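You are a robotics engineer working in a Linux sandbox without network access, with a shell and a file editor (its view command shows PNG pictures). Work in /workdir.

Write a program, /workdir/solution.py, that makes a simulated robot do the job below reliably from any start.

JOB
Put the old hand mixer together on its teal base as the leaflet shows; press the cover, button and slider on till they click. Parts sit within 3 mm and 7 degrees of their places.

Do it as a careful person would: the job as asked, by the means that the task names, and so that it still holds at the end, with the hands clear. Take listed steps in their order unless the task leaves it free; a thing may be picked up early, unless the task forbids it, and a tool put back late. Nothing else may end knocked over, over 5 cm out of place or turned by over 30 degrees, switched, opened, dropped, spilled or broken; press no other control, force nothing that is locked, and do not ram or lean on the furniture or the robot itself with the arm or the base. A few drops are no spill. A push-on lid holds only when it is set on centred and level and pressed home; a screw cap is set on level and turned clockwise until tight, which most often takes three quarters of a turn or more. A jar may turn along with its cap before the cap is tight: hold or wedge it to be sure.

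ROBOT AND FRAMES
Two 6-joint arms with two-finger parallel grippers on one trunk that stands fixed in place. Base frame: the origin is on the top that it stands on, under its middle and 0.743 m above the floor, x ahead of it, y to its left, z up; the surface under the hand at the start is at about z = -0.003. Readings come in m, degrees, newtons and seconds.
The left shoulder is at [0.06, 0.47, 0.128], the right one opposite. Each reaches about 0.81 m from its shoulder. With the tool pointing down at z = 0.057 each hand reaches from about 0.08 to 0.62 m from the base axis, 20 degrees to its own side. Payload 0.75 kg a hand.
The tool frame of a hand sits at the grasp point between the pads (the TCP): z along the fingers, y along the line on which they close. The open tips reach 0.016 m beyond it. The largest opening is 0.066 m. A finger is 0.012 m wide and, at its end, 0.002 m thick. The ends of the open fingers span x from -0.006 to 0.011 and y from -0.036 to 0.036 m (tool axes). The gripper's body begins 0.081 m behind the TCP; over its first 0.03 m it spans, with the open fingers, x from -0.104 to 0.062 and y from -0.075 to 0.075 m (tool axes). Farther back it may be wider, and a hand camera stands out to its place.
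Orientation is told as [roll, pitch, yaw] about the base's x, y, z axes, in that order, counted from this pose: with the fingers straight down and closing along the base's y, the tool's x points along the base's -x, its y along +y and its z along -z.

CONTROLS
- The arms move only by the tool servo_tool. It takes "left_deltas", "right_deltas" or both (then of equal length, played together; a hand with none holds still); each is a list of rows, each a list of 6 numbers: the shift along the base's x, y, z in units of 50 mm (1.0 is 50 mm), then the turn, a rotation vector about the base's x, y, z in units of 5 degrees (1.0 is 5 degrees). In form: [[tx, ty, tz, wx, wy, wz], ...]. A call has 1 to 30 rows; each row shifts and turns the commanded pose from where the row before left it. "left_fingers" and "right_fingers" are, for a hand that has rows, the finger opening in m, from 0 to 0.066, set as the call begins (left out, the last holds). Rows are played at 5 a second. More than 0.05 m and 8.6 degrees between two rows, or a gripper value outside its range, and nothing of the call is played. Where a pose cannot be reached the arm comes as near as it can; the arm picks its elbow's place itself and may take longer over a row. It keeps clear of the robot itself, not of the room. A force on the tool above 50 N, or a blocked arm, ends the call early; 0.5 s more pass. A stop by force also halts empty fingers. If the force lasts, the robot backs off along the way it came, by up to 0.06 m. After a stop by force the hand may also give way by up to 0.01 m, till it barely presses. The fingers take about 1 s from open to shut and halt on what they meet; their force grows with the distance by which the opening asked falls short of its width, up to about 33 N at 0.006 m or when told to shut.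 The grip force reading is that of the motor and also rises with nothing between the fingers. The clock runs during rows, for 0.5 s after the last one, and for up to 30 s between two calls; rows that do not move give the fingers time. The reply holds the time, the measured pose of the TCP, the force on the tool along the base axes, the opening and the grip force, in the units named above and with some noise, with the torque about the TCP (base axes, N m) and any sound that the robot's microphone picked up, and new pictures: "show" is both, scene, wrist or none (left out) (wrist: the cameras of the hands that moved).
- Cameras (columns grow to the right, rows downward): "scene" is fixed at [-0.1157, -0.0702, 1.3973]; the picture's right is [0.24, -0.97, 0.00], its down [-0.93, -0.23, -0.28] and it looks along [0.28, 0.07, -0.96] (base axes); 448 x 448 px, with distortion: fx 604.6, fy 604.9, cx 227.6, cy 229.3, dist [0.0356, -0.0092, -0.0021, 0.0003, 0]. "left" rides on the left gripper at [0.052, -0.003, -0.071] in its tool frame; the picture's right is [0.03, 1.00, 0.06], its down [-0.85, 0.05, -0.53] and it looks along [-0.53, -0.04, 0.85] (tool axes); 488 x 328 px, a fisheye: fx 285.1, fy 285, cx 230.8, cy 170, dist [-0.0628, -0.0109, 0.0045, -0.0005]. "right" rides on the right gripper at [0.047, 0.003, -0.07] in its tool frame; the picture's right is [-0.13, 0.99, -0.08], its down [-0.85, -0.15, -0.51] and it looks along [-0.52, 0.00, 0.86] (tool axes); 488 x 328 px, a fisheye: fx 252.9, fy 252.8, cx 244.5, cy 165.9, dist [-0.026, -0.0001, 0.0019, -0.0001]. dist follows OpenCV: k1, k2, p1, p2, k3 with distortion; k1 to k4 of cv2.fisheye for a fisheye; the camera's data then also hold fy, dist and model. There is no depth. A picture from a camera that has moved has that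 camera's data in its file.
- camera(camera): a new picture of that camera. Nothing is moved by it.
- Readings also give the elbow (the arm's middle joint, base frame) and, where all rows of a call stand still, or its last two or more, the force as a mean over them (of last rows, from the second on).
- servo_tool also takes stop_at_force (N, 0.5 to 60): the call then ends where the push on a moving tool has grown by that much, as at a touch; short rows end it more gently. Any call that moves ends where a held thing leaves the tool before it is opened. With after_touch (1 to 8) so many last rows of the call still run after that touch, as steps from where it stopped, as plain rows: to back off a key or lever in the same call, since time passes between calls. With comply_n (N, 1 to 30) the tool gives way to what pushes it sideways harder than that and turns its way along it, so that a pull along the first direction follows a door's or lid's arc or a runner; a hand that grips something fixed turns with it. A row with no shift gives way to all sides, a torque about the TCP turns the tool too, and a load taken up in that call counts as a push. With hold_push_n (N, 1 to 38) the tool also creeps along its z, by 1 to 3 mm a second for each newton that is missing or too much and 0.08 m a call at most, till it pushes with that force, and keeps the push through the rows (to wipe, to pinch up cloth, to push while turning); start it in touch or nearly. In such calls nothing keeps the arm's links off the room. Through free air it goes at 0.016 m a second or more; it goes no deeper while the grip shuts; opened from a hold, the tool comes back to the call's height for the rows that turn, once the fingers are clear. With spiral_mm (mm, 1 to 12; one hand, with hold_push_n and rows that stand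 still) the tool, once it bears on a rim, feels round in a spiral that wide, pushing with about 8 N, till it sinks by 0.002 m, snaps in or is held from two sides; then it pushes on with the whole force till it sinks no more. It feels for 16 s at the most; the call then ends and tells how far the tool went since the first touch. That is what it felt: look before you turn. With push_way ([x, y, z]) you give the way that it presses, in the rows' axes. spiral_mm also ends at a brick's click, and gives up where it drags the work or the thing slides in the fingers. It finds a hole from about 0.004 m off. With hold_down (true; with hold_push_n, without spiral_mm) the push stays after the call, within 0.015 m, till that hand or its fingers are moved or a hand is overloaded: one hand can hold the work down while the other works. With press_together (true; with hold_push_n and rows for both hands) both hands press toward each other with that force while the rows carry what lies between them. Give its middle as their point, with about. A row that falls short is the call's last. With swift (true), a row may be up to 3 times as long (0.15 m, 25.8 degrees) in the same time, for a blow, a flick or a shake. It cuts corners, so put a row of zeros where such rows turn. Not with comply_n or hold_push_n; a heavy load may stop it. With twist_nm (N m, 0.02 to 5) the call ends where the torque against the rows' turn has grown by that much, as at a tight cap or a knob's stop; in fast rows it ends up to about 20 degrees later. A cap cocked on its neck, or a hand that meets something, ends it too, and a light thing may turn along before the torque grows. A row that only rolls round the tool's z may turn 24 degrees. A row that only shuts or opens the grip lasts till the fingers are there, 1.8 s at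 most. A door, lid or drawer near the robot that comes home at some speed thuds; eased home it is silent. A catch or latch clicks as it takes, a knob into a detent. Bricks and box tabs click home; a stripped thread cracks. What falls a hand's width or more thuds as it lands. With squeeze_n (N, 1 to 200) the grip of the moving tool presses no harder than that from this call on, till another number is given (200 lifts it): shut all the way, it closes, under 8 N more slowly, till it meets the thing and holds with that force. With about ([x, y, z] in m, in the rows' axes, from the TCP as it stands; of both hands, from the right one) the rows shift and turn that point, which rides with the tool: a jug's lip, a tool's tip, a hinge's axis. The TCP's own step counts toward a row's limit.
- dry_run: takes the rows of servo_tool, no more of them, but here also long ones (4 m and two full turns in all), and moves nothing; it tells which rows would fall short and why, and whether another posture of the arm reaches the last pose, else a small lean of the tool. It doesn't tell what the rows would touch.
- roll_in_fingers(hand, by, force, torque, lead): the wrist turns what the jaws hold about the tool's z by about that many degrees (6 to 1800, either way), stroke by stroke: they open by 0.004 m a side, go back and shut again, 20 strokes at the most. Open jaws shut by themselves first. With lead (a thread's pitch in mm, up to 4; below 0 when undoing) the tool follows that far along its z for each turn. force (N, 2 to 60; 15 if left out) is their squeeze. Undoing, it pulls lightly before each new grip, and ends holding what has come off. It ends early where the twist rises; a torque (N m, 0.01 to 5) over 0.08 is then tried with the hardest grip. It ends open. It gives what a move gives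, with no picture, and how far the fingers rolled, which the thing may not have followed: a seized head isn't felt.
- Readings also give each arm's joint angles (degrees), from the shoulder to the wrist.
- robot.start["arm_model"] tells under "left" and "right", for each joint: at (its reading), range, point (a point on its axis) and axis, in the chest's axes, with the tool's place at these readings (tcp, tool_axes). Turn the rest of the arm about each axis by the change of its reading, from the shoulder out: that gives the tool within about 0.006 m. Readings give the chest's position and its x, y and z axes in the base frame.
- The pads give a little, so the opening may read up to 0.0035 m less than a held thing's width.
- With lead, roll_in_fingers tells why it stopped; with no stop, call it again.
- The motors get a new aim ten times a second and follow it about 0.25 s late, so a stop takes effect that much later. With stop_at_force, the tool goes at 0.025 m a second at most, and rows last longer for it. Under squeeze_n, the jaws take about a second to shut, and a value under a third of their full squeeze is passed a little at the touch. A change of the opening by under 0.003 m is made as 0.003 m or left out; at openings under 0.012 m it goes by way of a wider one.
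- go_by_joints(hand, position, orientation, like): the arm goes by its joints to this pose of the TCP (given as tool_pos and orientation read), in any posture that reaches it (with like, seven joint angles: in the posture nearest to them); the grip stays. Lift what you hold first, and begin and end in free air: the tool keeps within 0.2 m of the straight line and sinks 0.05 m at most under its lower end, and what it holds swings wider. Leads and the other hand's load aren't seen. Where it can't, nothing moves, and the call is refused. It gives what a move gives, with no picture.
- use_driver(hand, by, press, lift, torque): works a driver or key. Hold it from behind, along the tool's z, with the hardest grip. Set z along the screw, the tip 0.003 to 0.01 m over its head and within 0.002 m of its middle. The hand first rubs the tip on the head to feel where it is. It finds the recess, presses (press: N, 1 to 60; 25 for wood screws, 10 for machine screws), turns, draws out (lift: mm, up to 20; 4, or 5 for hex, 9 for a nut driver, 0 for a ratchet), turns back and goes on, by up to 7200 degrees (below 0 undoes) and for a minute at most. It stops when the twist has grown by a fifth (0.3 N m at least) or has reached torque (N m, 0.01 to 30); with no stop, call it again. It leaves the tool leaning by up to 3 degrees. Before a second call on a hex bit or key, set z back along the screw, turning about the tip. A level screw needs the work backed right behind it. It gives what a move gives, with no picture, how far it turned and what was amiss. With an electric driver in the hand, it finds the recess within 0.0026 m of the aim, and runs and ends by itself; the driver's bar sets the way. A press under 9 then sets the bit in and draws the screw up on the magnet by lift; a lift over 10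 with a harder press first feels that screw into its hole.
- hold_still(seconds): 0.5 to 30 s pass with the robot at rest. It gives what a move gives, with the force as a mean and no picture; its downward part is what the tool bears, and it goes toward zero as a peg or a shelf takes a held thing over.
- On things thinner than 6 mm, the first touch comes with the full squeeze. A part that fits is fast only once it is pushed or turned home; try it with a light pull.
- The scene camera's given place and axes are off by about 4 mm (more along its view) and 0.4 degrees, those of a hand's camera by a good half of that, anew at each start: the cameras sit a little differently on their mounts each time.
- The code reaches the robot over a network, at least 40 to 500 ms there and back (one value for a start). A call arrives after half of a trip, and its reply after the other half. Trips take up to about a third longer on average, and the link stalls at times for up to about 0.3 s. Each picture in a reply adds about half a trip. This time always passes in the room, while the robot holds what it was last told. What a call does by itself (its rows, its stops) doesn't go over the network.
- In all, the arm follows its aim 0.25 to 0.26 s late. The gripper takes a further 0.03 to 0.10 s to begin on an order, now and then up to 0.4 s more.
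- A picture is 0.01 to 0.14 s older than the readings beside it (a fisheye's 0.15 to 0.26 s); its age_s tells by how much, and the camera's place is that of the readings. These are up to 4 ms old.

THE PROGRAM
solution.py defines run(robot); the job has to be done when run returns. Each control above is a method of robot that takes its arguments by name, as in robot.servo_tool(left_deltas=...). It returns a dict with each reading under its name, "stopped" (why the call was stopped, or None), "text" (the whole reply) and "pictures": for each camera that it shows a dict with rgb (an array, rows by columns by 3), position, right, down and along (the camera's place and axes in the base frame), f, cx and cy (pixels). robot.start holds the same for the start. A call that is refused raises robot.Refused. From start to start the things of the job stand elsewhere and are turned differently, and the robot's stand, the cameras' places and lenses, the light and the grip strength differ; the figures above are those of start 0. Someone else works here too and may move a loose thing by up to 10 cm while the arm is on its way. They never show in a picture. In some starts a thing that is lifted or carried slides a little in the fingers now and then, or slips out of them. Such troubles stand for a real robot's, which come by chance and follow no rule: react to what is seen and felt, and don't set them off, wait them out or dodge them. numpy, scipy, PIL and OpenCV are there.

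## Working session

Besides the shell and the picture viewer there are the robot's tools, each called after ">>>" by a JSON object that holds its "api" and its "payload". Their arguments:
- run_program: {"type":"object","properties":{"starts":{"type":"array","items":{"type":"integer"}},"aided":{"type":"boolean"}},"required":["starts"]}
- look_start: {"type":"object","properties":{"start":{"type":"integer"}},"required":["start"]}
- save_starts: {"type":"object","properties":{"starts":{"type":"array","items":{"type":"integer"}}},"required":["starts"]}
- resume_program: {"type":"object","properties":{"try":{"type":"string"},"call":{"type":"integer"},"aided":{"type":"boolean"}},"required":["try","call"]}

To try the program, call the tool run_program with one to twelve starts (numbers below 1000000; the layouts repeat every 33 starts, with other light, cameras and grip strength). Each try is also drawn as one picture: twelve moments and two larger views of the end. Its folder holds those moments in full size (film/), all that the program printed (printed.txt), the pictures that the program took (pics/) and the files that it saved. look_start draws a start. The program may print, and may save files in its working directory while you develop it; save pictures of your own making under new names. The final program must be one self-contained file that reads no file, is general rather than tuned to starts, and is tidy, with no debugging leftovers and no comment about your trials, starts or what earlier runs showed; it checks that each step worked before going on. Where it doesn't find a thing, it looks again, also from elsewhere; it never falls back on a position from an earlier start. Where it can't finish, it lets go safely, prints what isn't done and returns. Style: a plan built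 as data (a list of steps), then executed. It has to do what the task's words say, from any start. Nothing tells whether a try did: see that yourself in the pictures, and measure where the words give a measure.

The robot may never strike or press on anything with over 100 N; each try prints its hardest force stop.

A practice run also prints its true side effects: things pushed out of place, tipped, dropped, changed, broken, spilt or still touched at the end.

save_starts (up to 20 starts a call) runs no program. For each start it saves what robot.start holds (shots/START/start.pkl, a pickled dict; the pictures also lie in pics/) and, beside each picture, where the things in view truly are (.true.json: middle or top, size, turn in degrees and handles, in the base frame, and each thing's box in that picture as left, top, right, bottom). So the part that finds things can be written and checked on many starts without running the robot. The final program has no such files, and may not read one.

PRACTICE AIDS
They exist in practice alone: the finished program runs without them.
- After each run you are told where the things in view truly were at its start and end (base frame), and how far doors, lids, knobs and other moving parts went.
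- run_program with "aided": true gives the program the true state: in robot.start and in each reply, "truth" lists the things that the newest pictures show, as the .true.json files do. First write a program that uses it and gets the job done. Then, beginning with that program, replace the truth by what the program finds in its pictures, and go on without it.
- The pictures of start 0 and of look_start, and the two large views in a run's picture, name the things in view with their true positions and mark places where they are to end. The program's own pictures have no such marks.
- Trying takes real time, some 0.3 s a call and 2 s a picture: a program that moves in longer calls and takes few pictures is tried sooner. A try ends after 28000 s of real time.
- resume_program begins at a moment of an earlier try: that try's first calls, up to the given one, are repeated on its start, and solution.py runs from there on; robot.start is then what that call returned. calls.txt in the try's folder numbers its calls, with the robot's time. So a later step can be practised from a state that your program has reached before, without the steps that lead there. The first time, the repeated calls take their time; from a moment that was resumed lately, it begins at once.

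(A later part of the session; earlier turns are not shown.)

```bash
cd /workdir && wc -l src/*.py dev/*.py solution.py && ls runs
```

```text
   96 src/a_geometry.py
   91 src/b_shapes.py
  100 src/c_view.py
  116 src/d_parts.py
  211 src/f_belief.py
   38 src/g_world.py
  101 src/h_space.py
  105 src/i_motion.py
  102 src/j_choice.py
   33 dev/aid.py
   18 dev/armgeo.py
   46 dev/dimfit.py
  127 dev/fit0.py
  117 dev/lib0.py
   25 dev/man1.py
   72 dev/models.py
   16 dev/plot.py
   14 dev/show.py
   14 dev/t1.py
   12 dev/t10.py
   12 dev/t11.py
   39 dev/t2.py
   30 dev/t3.py
   22 dev/t4.py
   13 dev/t5.py
   17 dev/t6.py
   13 dev/t7.py
   26 dev/t8.py
   18 dev/t9.py
   54 solution.py
 1698 total
003_start9
004_start0
005_start0
006_start13
007_start12
008_start23
008_start9
009_start9
010_start13
011_start24
011_start32
011_start5
012_start13
012_start9
013_start13
```

```bash
cd /workdir && cat src/a_geometry.py src/b_shapes.py src/c_view.py
```

```text
import base64
import itertools
import zlib
from collections import namedtuple

import cv2
import numpy as np
from scipy.sparse.csgraph import dijkstra
from scipy.spatial import ConvexHull, cKDTree
from scipy.spatial.transform import Rotation

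MM = 1e-3
UP = np.array([0.0, 0.0, 1.0])
HANDS = ("left", "right")
OTHER = {"left": "right", "right": "left"}
SIDE = {"left": 1, "right": -1}


# ---------------------------------------------------------------- poses (4 x 4, metres, degrees)

def pose(at=(0, 0, 0), axes=np.eye(3)):
    out = np.zeros(np.broadcast_shapes(np.shape(at)[:-1], np.shape(axes)[:-2]) + (4, 4))
    out[..., :3, 3], out[..., :3, :3], out[..., 3, 3] = at, axes, 1
    return out


def shift(x=0.0, y=0.0, z=0.0):
    return pose(np.stack(np.broadcast_arrays(x, y, z), -1))


def plane_turn(i, j, degrees):
    out = np.zeros(np.shape(degrees) + (4, 4)) + np.eye(4)
    out[..., i, i] = out[..., j, j] = np.cos(np.radians(degrees))
    out[..., j, i] = np.sin(np.radians(degrees))
    out[..., i, j] = -out[..., j, i]
    return out


def rx(degrees):
    return plane_turn(1, 2, degrees)


def ry(degrees):
    return plane_turn(2, 0, degrees)


def rz(degrees):
    return plane_turn(0, 1, degrees)


def rotation(vector):
    return cv2.Rodrigues(np.radians(np.asarray(vector, float)))[0]


def rotation_vector(matrix):
    return Rotation.from_matrix(matrix[..., :3, :3]).as_rotvec(degrees=True)


def inv(frame):
    return np.linalg.inv(frame)


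def apply(frame, points):
    origin = frame[..., :3, 3] if np.ndim(points) == 1 else frame[..., None, :3, 3]
    return np.asarray(points) @ frame[..., :3, :3].swapaxes(-1, -2) + origin


def nudged(frame, step):
    """The pose shifted by step[:3] and turned about its own origin by step[3:], in outer axes."""
    return pose(frame[:3, 3] + step[:3], rotation(step[3:]) @ frame[:3, :3])


def step_between(a, b):
    """The step with which nudged() leads from a to b."""
    return np.concatenate([b[..., :3, 3] - a[..., :3, 3], rotation_vector(b @ inv(a))], -1)


def length(vectors):
    return np.sqrt(np.einsum("...k,...k", vectors, vectors))


def unit(vectors):
    return vectors / (length(vectors)[..., None] + 1e-15)


def angle(a, b):
    return np.degrees(np.arccos(np.clip((unit(a) * unit(b)).sum(-1), -1, 1)))


def bearing(x, y):
    return np.degrees(np.arctan2(y, x))


def swing(a, b):
    """The shortest rotation that takes direction a to direction b."""
    return rotation(unit(np.cross(a, b) + [1e-12, 0, 0]) * angle(a, b))
from a_geometry import *

# ---------------------------------------------------------------- shapes of the things (mm)

(ROOM, PINE, ROBOT, HOLE, SHELL, TRAY, RIM, BRASS, CAN, CAN_TOP, BLOCK, LEVER, CONTACTS, WHEEL, PIN,
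 SPINDLE, STACK, COIL, SHAFT, FAN, PLATE, POST, WIRE, CUP, STEM, HOOD, LINING, HANDLE, KNOB, SLIDE,
 CARD, HUB, KNOB_TOP, SLIDE_TOP, BORE, BRIM) = range(36)


def circle(radius, z, x=0.0, y=0.0, corners=20):
    turn = np.arange(corners) * 2 * np.pi / corners
    radius = radius * (1 + (np.pi / corners) ** 2 / 3)
    return np.c_[x + radius * np.cos(turn), y + radius * np.sin(turn), np.full(corners, z)]


def oblong(half_x, half_y, z, radius=0.0, x=0.0, y=0.0, arc=1):
    """A rectangle whose corners are rounded with `arc` points each."""
    turn = np.radians((np.arange(4)[:, None] + np.linspace(0, 1, arc)) * 90).ravel()
    signs = np.repeat([(1, 1), (-1, 1), (-1, -1), (1, -1)], arc, axis=0)
    flat = signs * (half_x - radius, half_y - radius) + radius * np.c_[np.cos(turn), np.sin(turn)]
    return np.c_[flat + (x, y), np.full(4 * arc, z)]


def lathe(profile, labels, x=0.0, y=0.0, corners=20):
    """A skin: rings, listed from the underside outward, up and inward, and the bands' labels."""
    return np.array([circle(radius, z, x, y, corners) for radius, z in profile]), labels


def prism(profile, labels, x=0.0, y=0.0):
    return np.array([oblong(half_x, half_y, z, 0, x, y) for half_x, half_y, z in profile]), labels


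def box(half_x, half_y, low, high, label, x=0.0, y=0.0):
    return prism([(0, 0, low), (half_x, half_y, low), (half_x, half_y, high), (0, 0, high)], label, x, y)


def block(x, y, z, label=ROBOT):
    return box(np.ptp(x) / 2, np.ptp(y) / 2, *z, label, np.mean(x), np.mean(y))


def casing(profile, labels, corner=22):
    """A skin with the mixer's outline; the profile is (inset, z), an inset of None the middle."""
    return np.array([oblong(0, 0, z, arc=6) if inset is None else
                     oblong(90 - inset, 40 - inset, z, corner - inset, arc=6) for inset, z in profile]), labels


def moved(frame, skin):
    return apply(frame, skin[0]), skin[1]


class Shape:
    """Labelled triangles and the edges between them, built from skins."""

    def __init__(self, *skins):
        points, faces, labels, edges, flanks, borders = [], [], [], [], [], []
        for rings, bands in skins:
            index = sum(map(len, points)) + np.arange(rings[..., 0].size).reshape(rings.shape[:2])
            after, ahead = np.roll(index, -1, 1), np.roll(rings, -1, 1)
            normal = unit(np.cross(ahead[1:] - rings[:-1], rings[1:] - ahead[:-1]))
            padded = np.concatenate([-normal[:1], normal, -normal[-1:]])
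            bands = np.repeat(np.broadcast_to(bands, len(normal))[:, None], rings.shape[1], 1)
            points.append(rings.reshape(-1, 3) * MM)
            for corners in ((index[:-1], after[:-1], after[1:]), (index[:-1], after[1:], index[1:])):
                faces.append(np.stack(corners, -1).reshape(-1, 3))
                labels.append(bands.ravel())
            edges += [np.stack(ends, -1).reshape(-1, 2) for ends in ((index, after), (index[:-1], index[1:]))]
            flanks += [np.stack(pair, -2).reshape(-1, 2, 3)
                       for pair in ((padded[:-1], padded[1:]), (np.roll(normal, 1, 1), normal))]
            borders += [np.diff(bands, axis=0, prepend=-1, append=-1).ravel() != 0, np.zeros(bands.size, bool)]
        self.points = np.concatenate(points)
        faces, labels, edges, flanks, borders = map(np.concatenate, (faces, labels, edges, flanks, borders))
        a, b, c = self.points[faces].transpose(1, 0, 2)
        area = np.cross(b - a, c - a) / 2
        real = length(area) > 1e-12
        self.faces, self.labels, self.normals, self.areas = faces[real], labels[real], unit(area[real]), length(area[real])
        real = length(self.points[edges[:, 0]] - self.points[edges[:, 1]]) > 1e-5
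        self.edges, self.flanks = edges[real], flanks[real]
        self.marked = borders[real] | (self.flanks.prod(1).sum(1) < 0.6)
        self.middle = (self.points.min(0) + self.points.max(0)) / 2
        self.radius = length(self.points - self.middle).max()
        self.own = np.unique(self.labels[self.labels != ROOM])
        self.clouds = {}

    def cloud(self, spacing):
        """Points spread over the surface."""
        if spacing not in self.clouds:
            dice = np.random.default_rng(0)
            faces = dice.choice(self.faces, int(8 * self.areas.sum() / spacing ** 2), p=self.areas / self.areas.sum())
            points = np.r_[self.points, np.einsum("nc,nck->nk", dice.dirichlet([1] * 3, len(faces)), self.points[faces])]
            self.clouds[spacing] = points[np.unique(np.round(points / spacing) @ [1, 1e3, 1e6], return_index=True)[1]]
        return self.clouds[spacing]
from b_shapes import *

# ---------------------------------------------------------------- cameras and what they would see

class Lens:
    """Maps between a camera's frame and its pixels."""

    def __init__(self, picture):
        self.focal = np.array([picture["f"], picture.get("fy", picture["f"])])
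        self.centre = np.array([picture["cx"], picture["cy"]])
        self.dist = np.array(picture.get("dist", np.zeros(5)), float)
        self.fisheye = picture.get("model") == "fisheye"
        self.size = np.array(picture["rgb"].shape[1::-1])

    def pixels(self, points):
        k, flat = self.dist, points[..., :2]
        if self.fisheye:
            across = length(flat) + 1e-12
            off = np.arctan2(across, points[..., 2])
            bent = off * np.polyval([k[3], k[2], k[1], k[0], 1], np.minimum(off, 1.3) ** 2)
            return flat * (bent / across)[..., None] * self.focal + self.centre
        flat = flat / np.maximum(points[..., 2:], 1e-3)
        square = np.minimum((flat ** 2).sum(-1, keepdims=True), 1.5)
        skew = k[[3, 2]]
        flat = flat * (np.polyval([k[4], k[1], k[0], 1], square) + 2 * (flat @ skew)[..., None]) + skew * square
        return flat * self.focal + self.centre

    def rays(self, pixels):
        aim = (np.asarray(pixels, float) - self.centre) / self.focal
        flat = aim
        for _ in range(8):
            off = length(flat)[..., None]
            parts = (flat * np.sinc(off / np.pi), np.cos(off)) if self.fisheye else (flat, np.ones_like(off))
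            rays = np.concatenate(parts, -1)
            flat = flat + aim - (self.pixels(rays) - self.centre) / self.focal
        return unit(rays)

    def shows(self, points, margin=3):
        pixels = self.pixels(points)
        inside = ((pixels > margin) & (pixels < self.size - 1 - margin)).all(-1)
        return inside & (length(pixels - self.centre) < (250 if self.fisheye else np.inf) - margin) & (points[..., 2] > 0.005)


class Stage:
    """Shapes placed in a camera's frame, for casting rays from the camera."""

    def __init__(self, placed):
        self.placed, self.solids = placed, []
        for shape, frame in placed:
            a, b, c = apply(frame, shape.points)[shape.faces].transpose(1, 0, 2)
            sides = np.stack([np.cross(a, b), np.cross(b, c), np.cross(c, a)])
            volume = (sides[0] * c).sum(1)
            front = np.flatnonzero(volume < -1e-16)
            self.solids.append(((sides[:, front] / volume[front, None]).transpose(0, 2, 1).astype(np.float32),
                                front, apply(frame, shape.middle), shape.radius * length(frame[:3, 0])))

    def cast(self, rays):
        """For unit rays: the distance to what each meets, its number, its label and its normal."""
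        nearness, which = np.full(len(rays), 0.01), np.full(len(rays), -1)
        label, normal = np.full(len(rays), ROOM), np.zeros((len(rays), 3))
        for number, ((shape, frame), (sides, front, middle, radius)) in enumerate(zip(self.placed, self.solids)):
            close = np.flatnonzero(middle @ middle - np.maximum(rays @ middle, 0) ** 2 < radius ** 2)
            if not len(close) or not len(front):
                continue
            u, v, w = rays[close].astype(np.float32) @ sides
            hits = (u + v + w) * (np.minimum(np.minimum(u, v), w) > -1e-3)
            face = hits.argmax(1)
            best = hits[np.arange(len(close)), face]
            nearer = best > nearness[close]
            close, face = close[nearer], front[face[nearer]]
            nearness[close], which[close], label[close] = best[nearer], number, shape.labels[face]
            normal[close] = unit(shape.normals[face] @ frame[:3, :3].T)
        return 1 / nearness, which, label, normal

    def outline(self, number, lens, spacing=3.0, most=900):
        """Points on the visible edges of one shape (in its own frame), their directions along the
        edges, and the labels that lie to either side of them in the picture."""
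        shape, frame = self.placed[number]
        start, end = shape.points[shape.edges].transpose(1, 0, 2)
        eye = np.linalg.solve(frame[:3, :3], -frame[:3, 3])
        facing = np.einsum("efk,ek->ef", shape.flanks, eye - start) > 0
        drawn = (facing[:, 0] != facing[:, 1]) | (facing[:, 0] & shape.marked)
        start, end = start[drawn], end[drawn]
        seen = length(unit(start - eye) - unit(end - eye)) * lens.focal[0]
        total = np.cumsum(seen)
        along = np.arange(spacing / 2, total[-1], max(spacing, total[-1] / most))
        edge = np.searchsorted(total, along)
        points = end[edge] + (start - end)[edge] * ((total[edge] - along) / seen[edge])[:, None]
        inside = lens.shows(apply(frame, points))
        points, tangents = points[inside], unit(end - start)[edge][inside]
        spot = apply(frame, points)
        rays, distance = unit(spot), length(spot)
        aside = unit(np.cross(rays, tangents @ frame[:3, :3].T)) / lens.focal[0]
        rays = np.stack([rays - 0.2 * aside, rays + 0.2 * aside])
        depth, which, label, normal = (np.stack(np.split(found, 2)) for found in self.cast(rays.reshape(-1, 3)))
        touching = (which == number) & (abs(((rays * depth[..., None] - spot) * normal).sum(2)) < 0.3 * MM)
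        visible = (touching | (depth > distance - MM)).all(0) & touching.any(0)
        distinct = (label[0] != label[1]) | ((normal[0] * normal[1]).sum(1) < 0.6) | (depth.max(0) > distance + 4 * MM)
        keep = visible & distinct
        return points[keep], tangents[keep], label.T[keep], (which == number).T[keep]
```

```bash
cd /workdir && cat src/d_parts.py src/f_belief.py
```

```text
from c_view import *

# ---------------------------------------------------------------- the mixer's parts and the robot's links

def base_shape():
    skins = [casing([(None, 0), (3, 0), (0, 3), (0, 25.6), (4, 25.9), (4, 31), (6, 31), (6, 4), (None, 4)],
                    [SHELL] * 5 + [RIM, TRAY, TRAY]),
             lathe([(11.3, 4), (11.3, 18), (9, 18), (9, 4)], [TRAY, RIM, TRAY], -26, -21),
             prism([(12.8, 11.8, 4), (12.8, 11.8, 21.9), (10.6, 9.6, 21.9), (10.6, 9.6, 4)], [TRAY, RIM, TRAY], -26, 21)]
    for side in (1, -1):
        skins.append(lathe([(8.6, 4), (8.6, 18), (5.4, 18), (4.7, 17), (4.7, 4), (0, 4.1)],
                           [TRAY, BRASS, BRASS, HOLE, HOLE], -60, side * 17.5))
        skins.append(box(19.8, 1.1, 4, 15.9, [TRAY, TRAY, RIM], 22, side * 23.7))
        skins += [box(1.1, 4, 4, 15.9, [TRAY, TRAY, RIM], x, side * 20.8) for x in (3.3, 40.7)]
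    return Shape(*skins)


def motor_shape():
    axle = shift(z=18) @ ry(90)
    front = [(0, -94), (2.7, -94), (2.7, -68.5), (2, -68.5), (2, -28), (10, -28), (15, -23.5), (15, -17)]
    back = [(15, 17), (15, 23.5), (10, 28), (2, 28), (2, 33.3), (16.8, 33.3), (16.8, 41), (0, 41)]
    return Shape(box(17, 22, 0, 36, STACK), moved(axle, lathe(front, [SHAFT] * 4 + [COIL] * 3, corners=14)),
                 moved(axle, lathe(back, [COIL] * 3 + [FAN] * 4, corners=14)))


def bridge_shape():
    skins = [lathe([(3.5, 7.6), (3.5, 31.2), (2.7, 32), (0, 32)], POST, corners=16)]
    for side in (1, -1):
        outer = [oblong(11, 13.5, z, 0, 0, side * 13.5, 6) for z in (0, 7.6)]
        inner = [oblong(5, 5, z, 5, 0, side * 17.5, 6) for z in (0, 7.6)]
        skins.append((np.array([inner[0], *outer, inner[1], inner[0]]), [PLATE] * 3 + [HOLE]))
    return Shape(*skins)


def cover_shape():
    turns = np.linspace(0, 90, 5)
    fillet = [(10.8 - 10.8 * np.cos(turn), 41.2 + 10.8 * np.sin(turn)) for turn in np.radians(turns)]
    stations = [shift(-3.2, 0, 52), *(shift(19.7, 0, 69.2) @ ry(turns) @ shift(-22.9)),
                *(shift(47, 0, 69.2) @ ry(90 + turns) @ shift(-22.9)), shift(69.9, 0, 52) @ ry(180)]
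    return Shape(casing([(None, 49), (10, 49), (2.5, 42), (2.5, 0), (0, 0), *fillet, (None, 52)],
                        [LINING] * 3 + [BRIM] + [HOOD] * 6),
                 (apply(np.array(stations), circle(9.4, 0, corners=12)), HANDLE),
                 lathe([(0, 48.9), (5.3, 48.9), (5.3, 52.1), (0, 52.1)], HOLE, -60, corners=16),
                 box(6.6, 5.1, 48.9, 52.1, HOLE, -26, 21))


def finger_shape(side):
    """An open triangular frame: pairs of points (x, z) on its outer and on its inner border."""
    ribs = [(9.5, 16.2, 2.9, -1), (12.7, -1, 2.9, -1), (15.7, -17, 5.9, -17), (19.4, -36.5, 10.6, -42.1),
            (27.2, -42.1, 19.4, -51.5), (28, -51, 19.7, -53.1), (24.8, -55.9, 18.5, -54.5), (19.4, -58.1, 17.5, -54.5),
            (19.4, -81, 17.5, -54.5), (-18.8, -81, -18, -54.5), (-18.8, -57.8, -18, -54.5), (-22.4, -56.8, -18, -54.5),
            (-27.4, -52.5, -14.7, -46), (-19.7, -33, -9.6, -33), (-13.4, -17, -3.4, -17), (-7.1, -1, 2.9, -1),
            (-0.3, 16.2, 2.9, -1)]
    corners = np.reshape(ribs + ribs[:1], (-1, 2, 2))[:, [0, 1, 1, 0]]
    x, z = corners[..., 0], corners[..., 1]
    y = np.where([1, 1, 0, 0], np.interp(z, [-57, 16.2], [8.1, -0.3]),
                 np.interp(z, [-55, -45, -33, -17, -1, 16.2], [26, 23.7, 21.6, 17.1, 9.1, 1.4]))
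    return Shape((np.stack([x, side * y, z], -1)[:, ::side], ROBOT))


FINGERS = {side: finger_shape(side) for side in (1, -1)}
LINKS = [
    Shape(block((-215, 102), (-102, 102), (-128, -118)), block((-195, 0), (-45, 45), (-118, -75)),
          lathe([(0, -118), (95, -118), (95, -110), (60, -110), (60, -48), (0, -48)], ROBOT, corners=8)),
    Shape(block((-22, 22), (-56, 56), (-48, 16))),
    Shape(block((-15, 15), (-55, 55), (-12, 50)), block((-10, 10), (-20, 20), (50, 280)),
          block((-12, 74), (-50, 50), (279, 321))),
    Shape(block((-12, 50), (-55, 55), (-14, 14)), block((50, 155), (-20, 20), (-10, 10)),
          block((150, 200), (-22, 22), (-17, 38))),
    Shape(block((0, 115), (-29, 29), (-20, 20))),
    Shape(block((-14, 36), (-29, 29), (-15, 22)), block((30, 70), (-19, 19), (-14, 38))),
    Shape(block((-34, 14), (-16, 16), (-130, -98)), block((-24, 28), (-75, 75), (-101, -81)),
          block((-62, -14), (-15, 15), (-134, -112)),
          moved(shift(-84, 0, -117) @ ry(25), block((-21, 21), (-21, 21), (-13, 11))))]
CAMERA = Shape(block((-9, 9), (-6, 6), (-13, -1)))
MAST = Shape(lathe([(0, -10), (55, -10), (55, 45), (35, 45), (35, 500), (0, 500)], ROBOT, corners=12))

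# A hold: where the pads lie on a part (mm), its width there, and the bearings along which they may close.
Hold = namedtuple("Hold", "at width bearings cost", defaults=(range(0, 360, 15), 0.0))
# rests: the directions in a part that may point up where it lies; turns: the turns about z that leave it alike.
Kind = namedtuple("Kind", "shape rests holds turns", defaults=([UP], [], (0,)))
ROUND = tuple(range(0, 360, 15))
SIDES = [UP, -UP, (1, 0, 0), (-1, 0, 0), (0, 1, 0), (0, -1, 0)]
ALONG, ACROSS = (0, 180), (90, 270)

KINDS = {
    "board": Kind(Shape(box(390, 155, -18, 0, [ROOM, ROOM, PINE]))),
    "leaflet": Kind(Shape(moved(shift(y=-95) @ rx(-28), box(210, 1.5, 0, 298, CARD)), box(210, 96, 0, 2, ROOM))),
    "base": Kind(base_shape(), [UP], [Hold((x, y, 23), 5.5, ACROSS, abs(x) / 30) for x in (-5, 20, 50) for y in (-37, 37)]),
    "capacitor": Kind(Shape(lathe([(0, 0), (7.8, 0), (7.8, 35.2), (6.1, 36), (0, 36)], [CAN] * 3 + [CAN_TOP])),
                      SIDES[:3], [Hold((0, 0, 27), 16), Hold((0, 0, 9), 16, cost=1)], ROUND),
    "switch": Kind(Shape(prism([(0, 0, 0), (10, 9, 0), (10, 9, 43.8), (2.8, 2, 43.8), (2.8, 2, 88), (0, 0, 88)],
                               [BLOCK] * 3 + [LEVER] * 2), box(7.2, 0.15, 23.4, 33.6, CONTACTS, 0, -9)),
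                   SIDES, [Hold((0, 0, z), width, bearings, cost) for z, cost in ((35, 0), (12, 1))
                           for width, bearings in ((20, ALONG), (18, ACROSS))]),
    "gear": Kind(Shape(lathe([(0, 0), (3.2, 0), (4, 0.8), (4, 15), (13.2, 15), (13.2, 23), (7, 23), (7, 31), (4.1, 31),
                              (4.1, 41.2), (3.3, 42), (0, 42)],
                             [SPINDLE] * 3 + [WHEEL] * 3 + [HUB] * 2 + [PIN] * 3, corners=16)),
                 [UP, -UP, (0.9, 0, -0.44), (0.85, 0, 0.53), (1, 0, 0)],
                 [Hold((0, 0, 28), 14), Hold((0, 0, 19), 26.5, cost=0.3), Hold((0, 0, 6), 8, cost=1)], ROUND),
    "motor": Kind(motor_shape(), SIDES, [Hold((0, 0, 27), 44, ACROSS), Hold((0, 0, 12), 44, ACROSS, 1)]),
    "bridge": Kind(bridge_shape(), [UP, (1, 0, 0), (0.95, 0, -0.3), (0, 1, 0)],
                   [Hold((0, 0, 4.5), 54, ACROSS), Hold((0, 0, 4.5), 22, ALONG), Hold((0, 0, 16), 7, cost=1.5)], (0, 180)),
    "spring": Kind(Shape(lathe([(5, 0), (6.5, 0), (6.5, 14), (5, 14), (5, 0)], [WIRE] * 3 + [BORE], corners=16)),
                   [UP, (1, 0, 0)], [Hold((0, 0, 8), 13)], ROUND),
    "plunger": Kind(Shape(lathe([(0, 11), (4.3, 11), (4.3, 0), (9, 0), (9, 14), (4, 14), (4, 37.2), (3.2, 38), (0, 38)],
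                                [HOLE] * 2 + [CUP] * 3 + [STEM] * 3, corners=16)),
                    [UP, (1, 0, 0)], [Hold((0, 0, 8), 17.5), Hold((0, 0, 29), 8, cost=1)], ROUND),
    "cover": Kind(cover_shape(), [UP, *(rx(tilt)[2, :3] for tilt in (95, -95, 121, -121, 140, -140, 162, -162))],
                  [Hold((x, 0, 90), 19, ACROSS, (x - 22) / 30) for x in (22, 34)]),
    "button": Kind(Shape(lathe([(0, 10), (4.5, 10), (4.5, 0), (10, 0), (10, 13.5), (8.7, 15.1), (0, 15.1)],
                               [HOLE] * 2 + [KNOB] * 3 + [KNOB_TOP])), SIDES[:3], [Hold((0, 0, 8), 20)], ROUND),
    "slider": Kind(Shape(prism([(0, 0, 10), (3.6, 2.6, 10), (3.6, 2.6, 0), (11, 7.2, 0), (11, 7.2, 13.5), (0, 0, 13.5)],
                               [HOLE] * 2 + [SLIDE] * 2 + [SLIDE_TOP])),
                   [UP, -UP, (1, 0, 0), (0, 1, 0)], [Hold((0, 0, 7), 15, ACROSS), Hold((0, 0, 7), 22, ALONG)], (0, 180)),
}
from d_parts import *

# ---------------------------------------------------------------- what is known, and how well

def doubt(millimetres, degrees):
    return np.r_[np.broadcast_to(millimetres, 3) * MM, np.broadcast_to(degrees, 3)]


def adjoint(frame):
    """Turns a small motion given in a frame into the same motion given in the outer frame."""
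    out = np.zeros((6, 6))
    out[:3, :3] = out[3:, 3:] = frame[:3, :3]
    out[:3, 3:] = np.radians(np.cross(frame[:3, 3], frame[:3, :3].T).T)
    return out


class Belief:
    """A Kalman filter over all that is estimated from pictures."""

    def __init__(self, size=144):
        self.spread = np.zeros((size, size))
        self.unknowns = []

    def correct(self, rows, misses):
        """Takes in readings of unit noise which say that rows @ (change of the estimates) = misses."""
        shared = self.spread @ rows.T
        gain = shared @ inv(rows @ shared + np.eye(len(rows)))
        self.spread -= (gain @ shared.T + shared @ gain.T) / 2
        step = gain @ misses
        for unknown in self.unknowns:
            unknown.move(step[unknown.slots])


class Unknown:
    """Some numbers in the belief."""

    def __init__(self, belief, value, doubts):
        self.belief, self.value = belief, value
        self.slots = sum(len(unknown.slots) for unknown in belief.unknowns) + np.arange(len(doubts))
        belief.unknowns.append(self)
        self.loosen(np.diag(doubts))

    def loosen(self, doubts, keep=1.0):
        spread = self.belief.spread
        spread[self.slots] *= keep
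        spread[:, self.slots] *= keep
        spread[np.ix_(self.slots, self.slots)] += doubts @ doubts.T

    def move(self, step):
        self.value = self.value + step


class Placed(Unknown):
    """A pose in the belief, relative to whatever carries it."""

    def __init__(self, belief, carrier, frame, doubts):
        super().__init__(belief, frame, doubts)
        self.carrier = carrier

    def move(self, step):
        self.value = self.value @ nudged(np.eye(4), step)

    def pose(self):
        return self.carrier.pose() @ self.value if self.carrier else self.value

    def sway(self):
        """How it moves in the base frame with each number of the belief."""
        rows = self.carrier.sway() if self.carrier else np.zeros((6, len(self.belief.spread)))
        rows[:, self.slots] += adjoint(self.pose())
        return rows

    def put(self, frame, doubts, keep=0.0):
        """Sets the pose; the doubts are along the base's axes."""
        self.value = inv(self.carrier.pose()) @ frame if self.carrier else frame
        self.loosen(adjoint(pose(axes=frame[:3, :3].T)) * doubts, keep)

    def unsettle(self, doubts):
        self.put(self.pose(), doubts, keep=1.0)

    def pass_to(self, carrier):
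        frame, rows = self.pose(), self.sway()
        if carrier:
            rows -= carrier.sway()
        change = np.eye(len(self.belief.spread))
        change[self.slots] = adjoint(inv(frame)) @ rows
        self.belief.spread = change @ self.belief.spread @ change.T
        self.carrier = carrier
        self.put(frame, doubt(0, 0), keep=1.0)


class Thing(Placed):
    """A thing of the job. The board and the parts share one scale, which differs from day to day."""

    def __init__(self, belief, kind, scale):
        super().__init__(belief, None, np.eye(4), doubt(0, 0))
        self.kind, self.scale = kind, scale
        self.shape, self.rests, self.holds, self.turns = KINDS[kind]
        self.found = self.fitted = False
        self.misses = 0

    def size(self):
        return float(self.scale.value[0])

    def sized(self, frame=None):
        return (self.pose() if frame is None else frame) * ([self.size()] * 3 + [1])

    def middle(self):
        return apply(self.sized(), self.shape.middle)


# ---------------------------------------------------------------- the arms

UPPER_ARM, FOREARM, HAND = (0.06, 0.3), 0.3, 0.1997
LOWEST, HIGHEST = np.array([-150, -50, 24, -168, 14, -170]), np.array([150, 66, 152, 168, 122, 170])
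TIP = shift(4.6 * MM, 0, 16 * MM)


def chain(joints):
    """The frames of an arm's links in the frame of its shoulder; the last one is the tool's."""
    q = np.moveaxis(joints, -1, 0)
    steps = (rz(0 * q[0]), rz(q[0]), ry(q[1]), shift(UPPER_ARM[0], 0, UPPER_ARM[1]) @ ry(q[2] - 90),
             shift(FOREARM - 0.1) @ rx(q[3]), shift(0.1) @ ry(q[4]), rx(q[5]) @ shift(HAND) @ ry(90))
    return np.array(list(itertools.accumulate(steps, np.matmul)))


def joints_for(tools):
    """The joint angles, elbow up, for tool poses in the frame of the shoulder."""
    def corner(a, b, opposite):
        return np.degrees(np.arccos(np.clip((a * a + b * b - opposite ** 2) / (2 * a * b), -1, 1)))

    wrist = tools[..., :3, 3] - HAND * tools[..., :3, 2]
    far, upper, crook = length(wrist), np.hypot(*UPPER_ARM), bearing(*UPPER_ARM[::-1])
    waist = bearing(wrist[..., 0], wrist[..., 1])
    shoulder = bearing(wrist[..., 2], length(wrist[..., :2])) - corner(upper, far, FOREARM) - crook
    elbow = 180 - corner(upper, FOREARM, far) + crook
    rest = np.moveaxis(ry(90 - shoulder - elbow) @ rz(-waist) @ tools @ ry(-90), (-2, -1), (0, 1))
    return np.stack([waist, shoulder, elbow, bearing(-rest[2, 0], rest[1, 0]),
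                     bearing(rest[0, 0], np.hypot(rest[1, 0], rest[2, 0])), bearing(rest[0, 2], rest[0, 1])], -1)


def joint_twists(links):
    axes = np.array([link[:3, axis] for link, axis in zip(links[1:], (2, 1, 1, 0, 1, 2))])
    return np.c_[np.radians(np.cross(links[1:, :3, 3], axes)), axes].T


def camera_pose(picture):
    axes = np.transpose([picture["right"], picture["down"], picture["along"]])
    return pose(picture["position"], Rotation.from_matrix(axes).as_matrix())


class Arm:
    """An arm as it truly stands: the motors' readings, corrected by what the pictures have shown."""
    PLAY = np.array([0.05, 0.05, 0.06, 0.1, 0.1, 0.15])

    def __init__(self, belief, hand, start):
        self.hand, self.side = hand, SIDE[hand]
        self.signs = np.array([-self.side, 1, 1, -self.side, 1, -self.side])
        self.shoulder = shift(0.06, 0.47 * self.side, 0.128)
        self.stand = Placed(belief, None, self.shoulder, doubt((4, 4, 2), (0.35, 0.35, 0)))
        self.offsets = Unknown(belief, np.zeros(6), [0.8, 0.5, 0.6, 2, 2, 2.5])
        self.play = Unknown(belief, np.zeros(6), self.PLAY)
        self.read(start)
        self.seen_at = self.joints
        mount = inv(self.nominal(self.joints)) @ camera_pose(start["pictures"][hand])
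        self.camera = Placed(belief, self, mount, doubt(2.3, 0.2))
        self.lens = Lens(start["pictures"][hand])

    def read(self, reply):
        """Takes the joint angles from a reply, refined by its finer reading of the tool's place."""
        joints = np.delete(reply[f"{self.hand}_joint angles"], 2) * self.signs
        links = self.shoulder @ chain(joints)
        rows = (adjoint(pose(-links[-1, :3, 3])) @ joint_twists(links))[:3] / MM
        miss = (reply[f"{self.hand}_tool_pos"] - links[-1, :3, 3]) / MM
        self.joints = joints + np.linalg.solve(rows.T @ rows + 3 * np.eye(6), rows.T @ miss)
        self.opening = reply[f"{self.hand}_opening"]

    def refresh_play(self):
        """The play in the joints falls anew as the arm moves."""
        keep = np.exp(-length(self.joints - self.seen_at) / 25)
        self.play.value = self.play.value * keep
        self.play.loosen(np.diag(self.PLAY) * np.sqrt(1 - keep ** 2), keep)
        self.seen_at = self.joints

    def nominal(self, joints):
        return self.shoulder @ chain(joints)[-1]

    def links(self, joints=None):
        return self.stand.value @ chain((self.joints if joints is None else joints) + self.offsets.value + self.play.value)

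    def pose(self, joints=None):
        return self.links(joints)[-1]

    def sway(self):
        rows = self.stand.sway()
        rows[:, self.offsets.slots] = rows[:, self.play.slots] = joint_twists(self.links())
        return rows

    def solve(self, tools):
        return joints_for(inv(self.stand.value) @ tools) - self.offsets.value - self.play.value

    def leeway(self, joints):
        """How far (degrees) a posture is from the joints' limits and from swinging the elbow out over the table's side."""
        elbow = apply(rz(joints[..., 0]) @ ry(joints[..., 1]), (UPPER_ARM[0], 0, UPPER_ARM[1]))
        return np.minimum(np.minimum(joints - LOWEST, HIGHEST - joints).min(-1), 300 * (0.085 - self.side * elbow[..., 1]))

    def bodies(self, joints=None, opening=None):
        """Its shapes with their frames: the two fingers, the camera, then the links from the stand out."""
        links = self.links(joints)
        opening = self.opening if opening is None else opening
        return [*((FINGERS[side], links[-1] @ shift(y=side * opening / 2)) for side in (1, -1)),
                (CAMERA, links[-1] @ self.camera.value), *zip(LINKS, links)]
```

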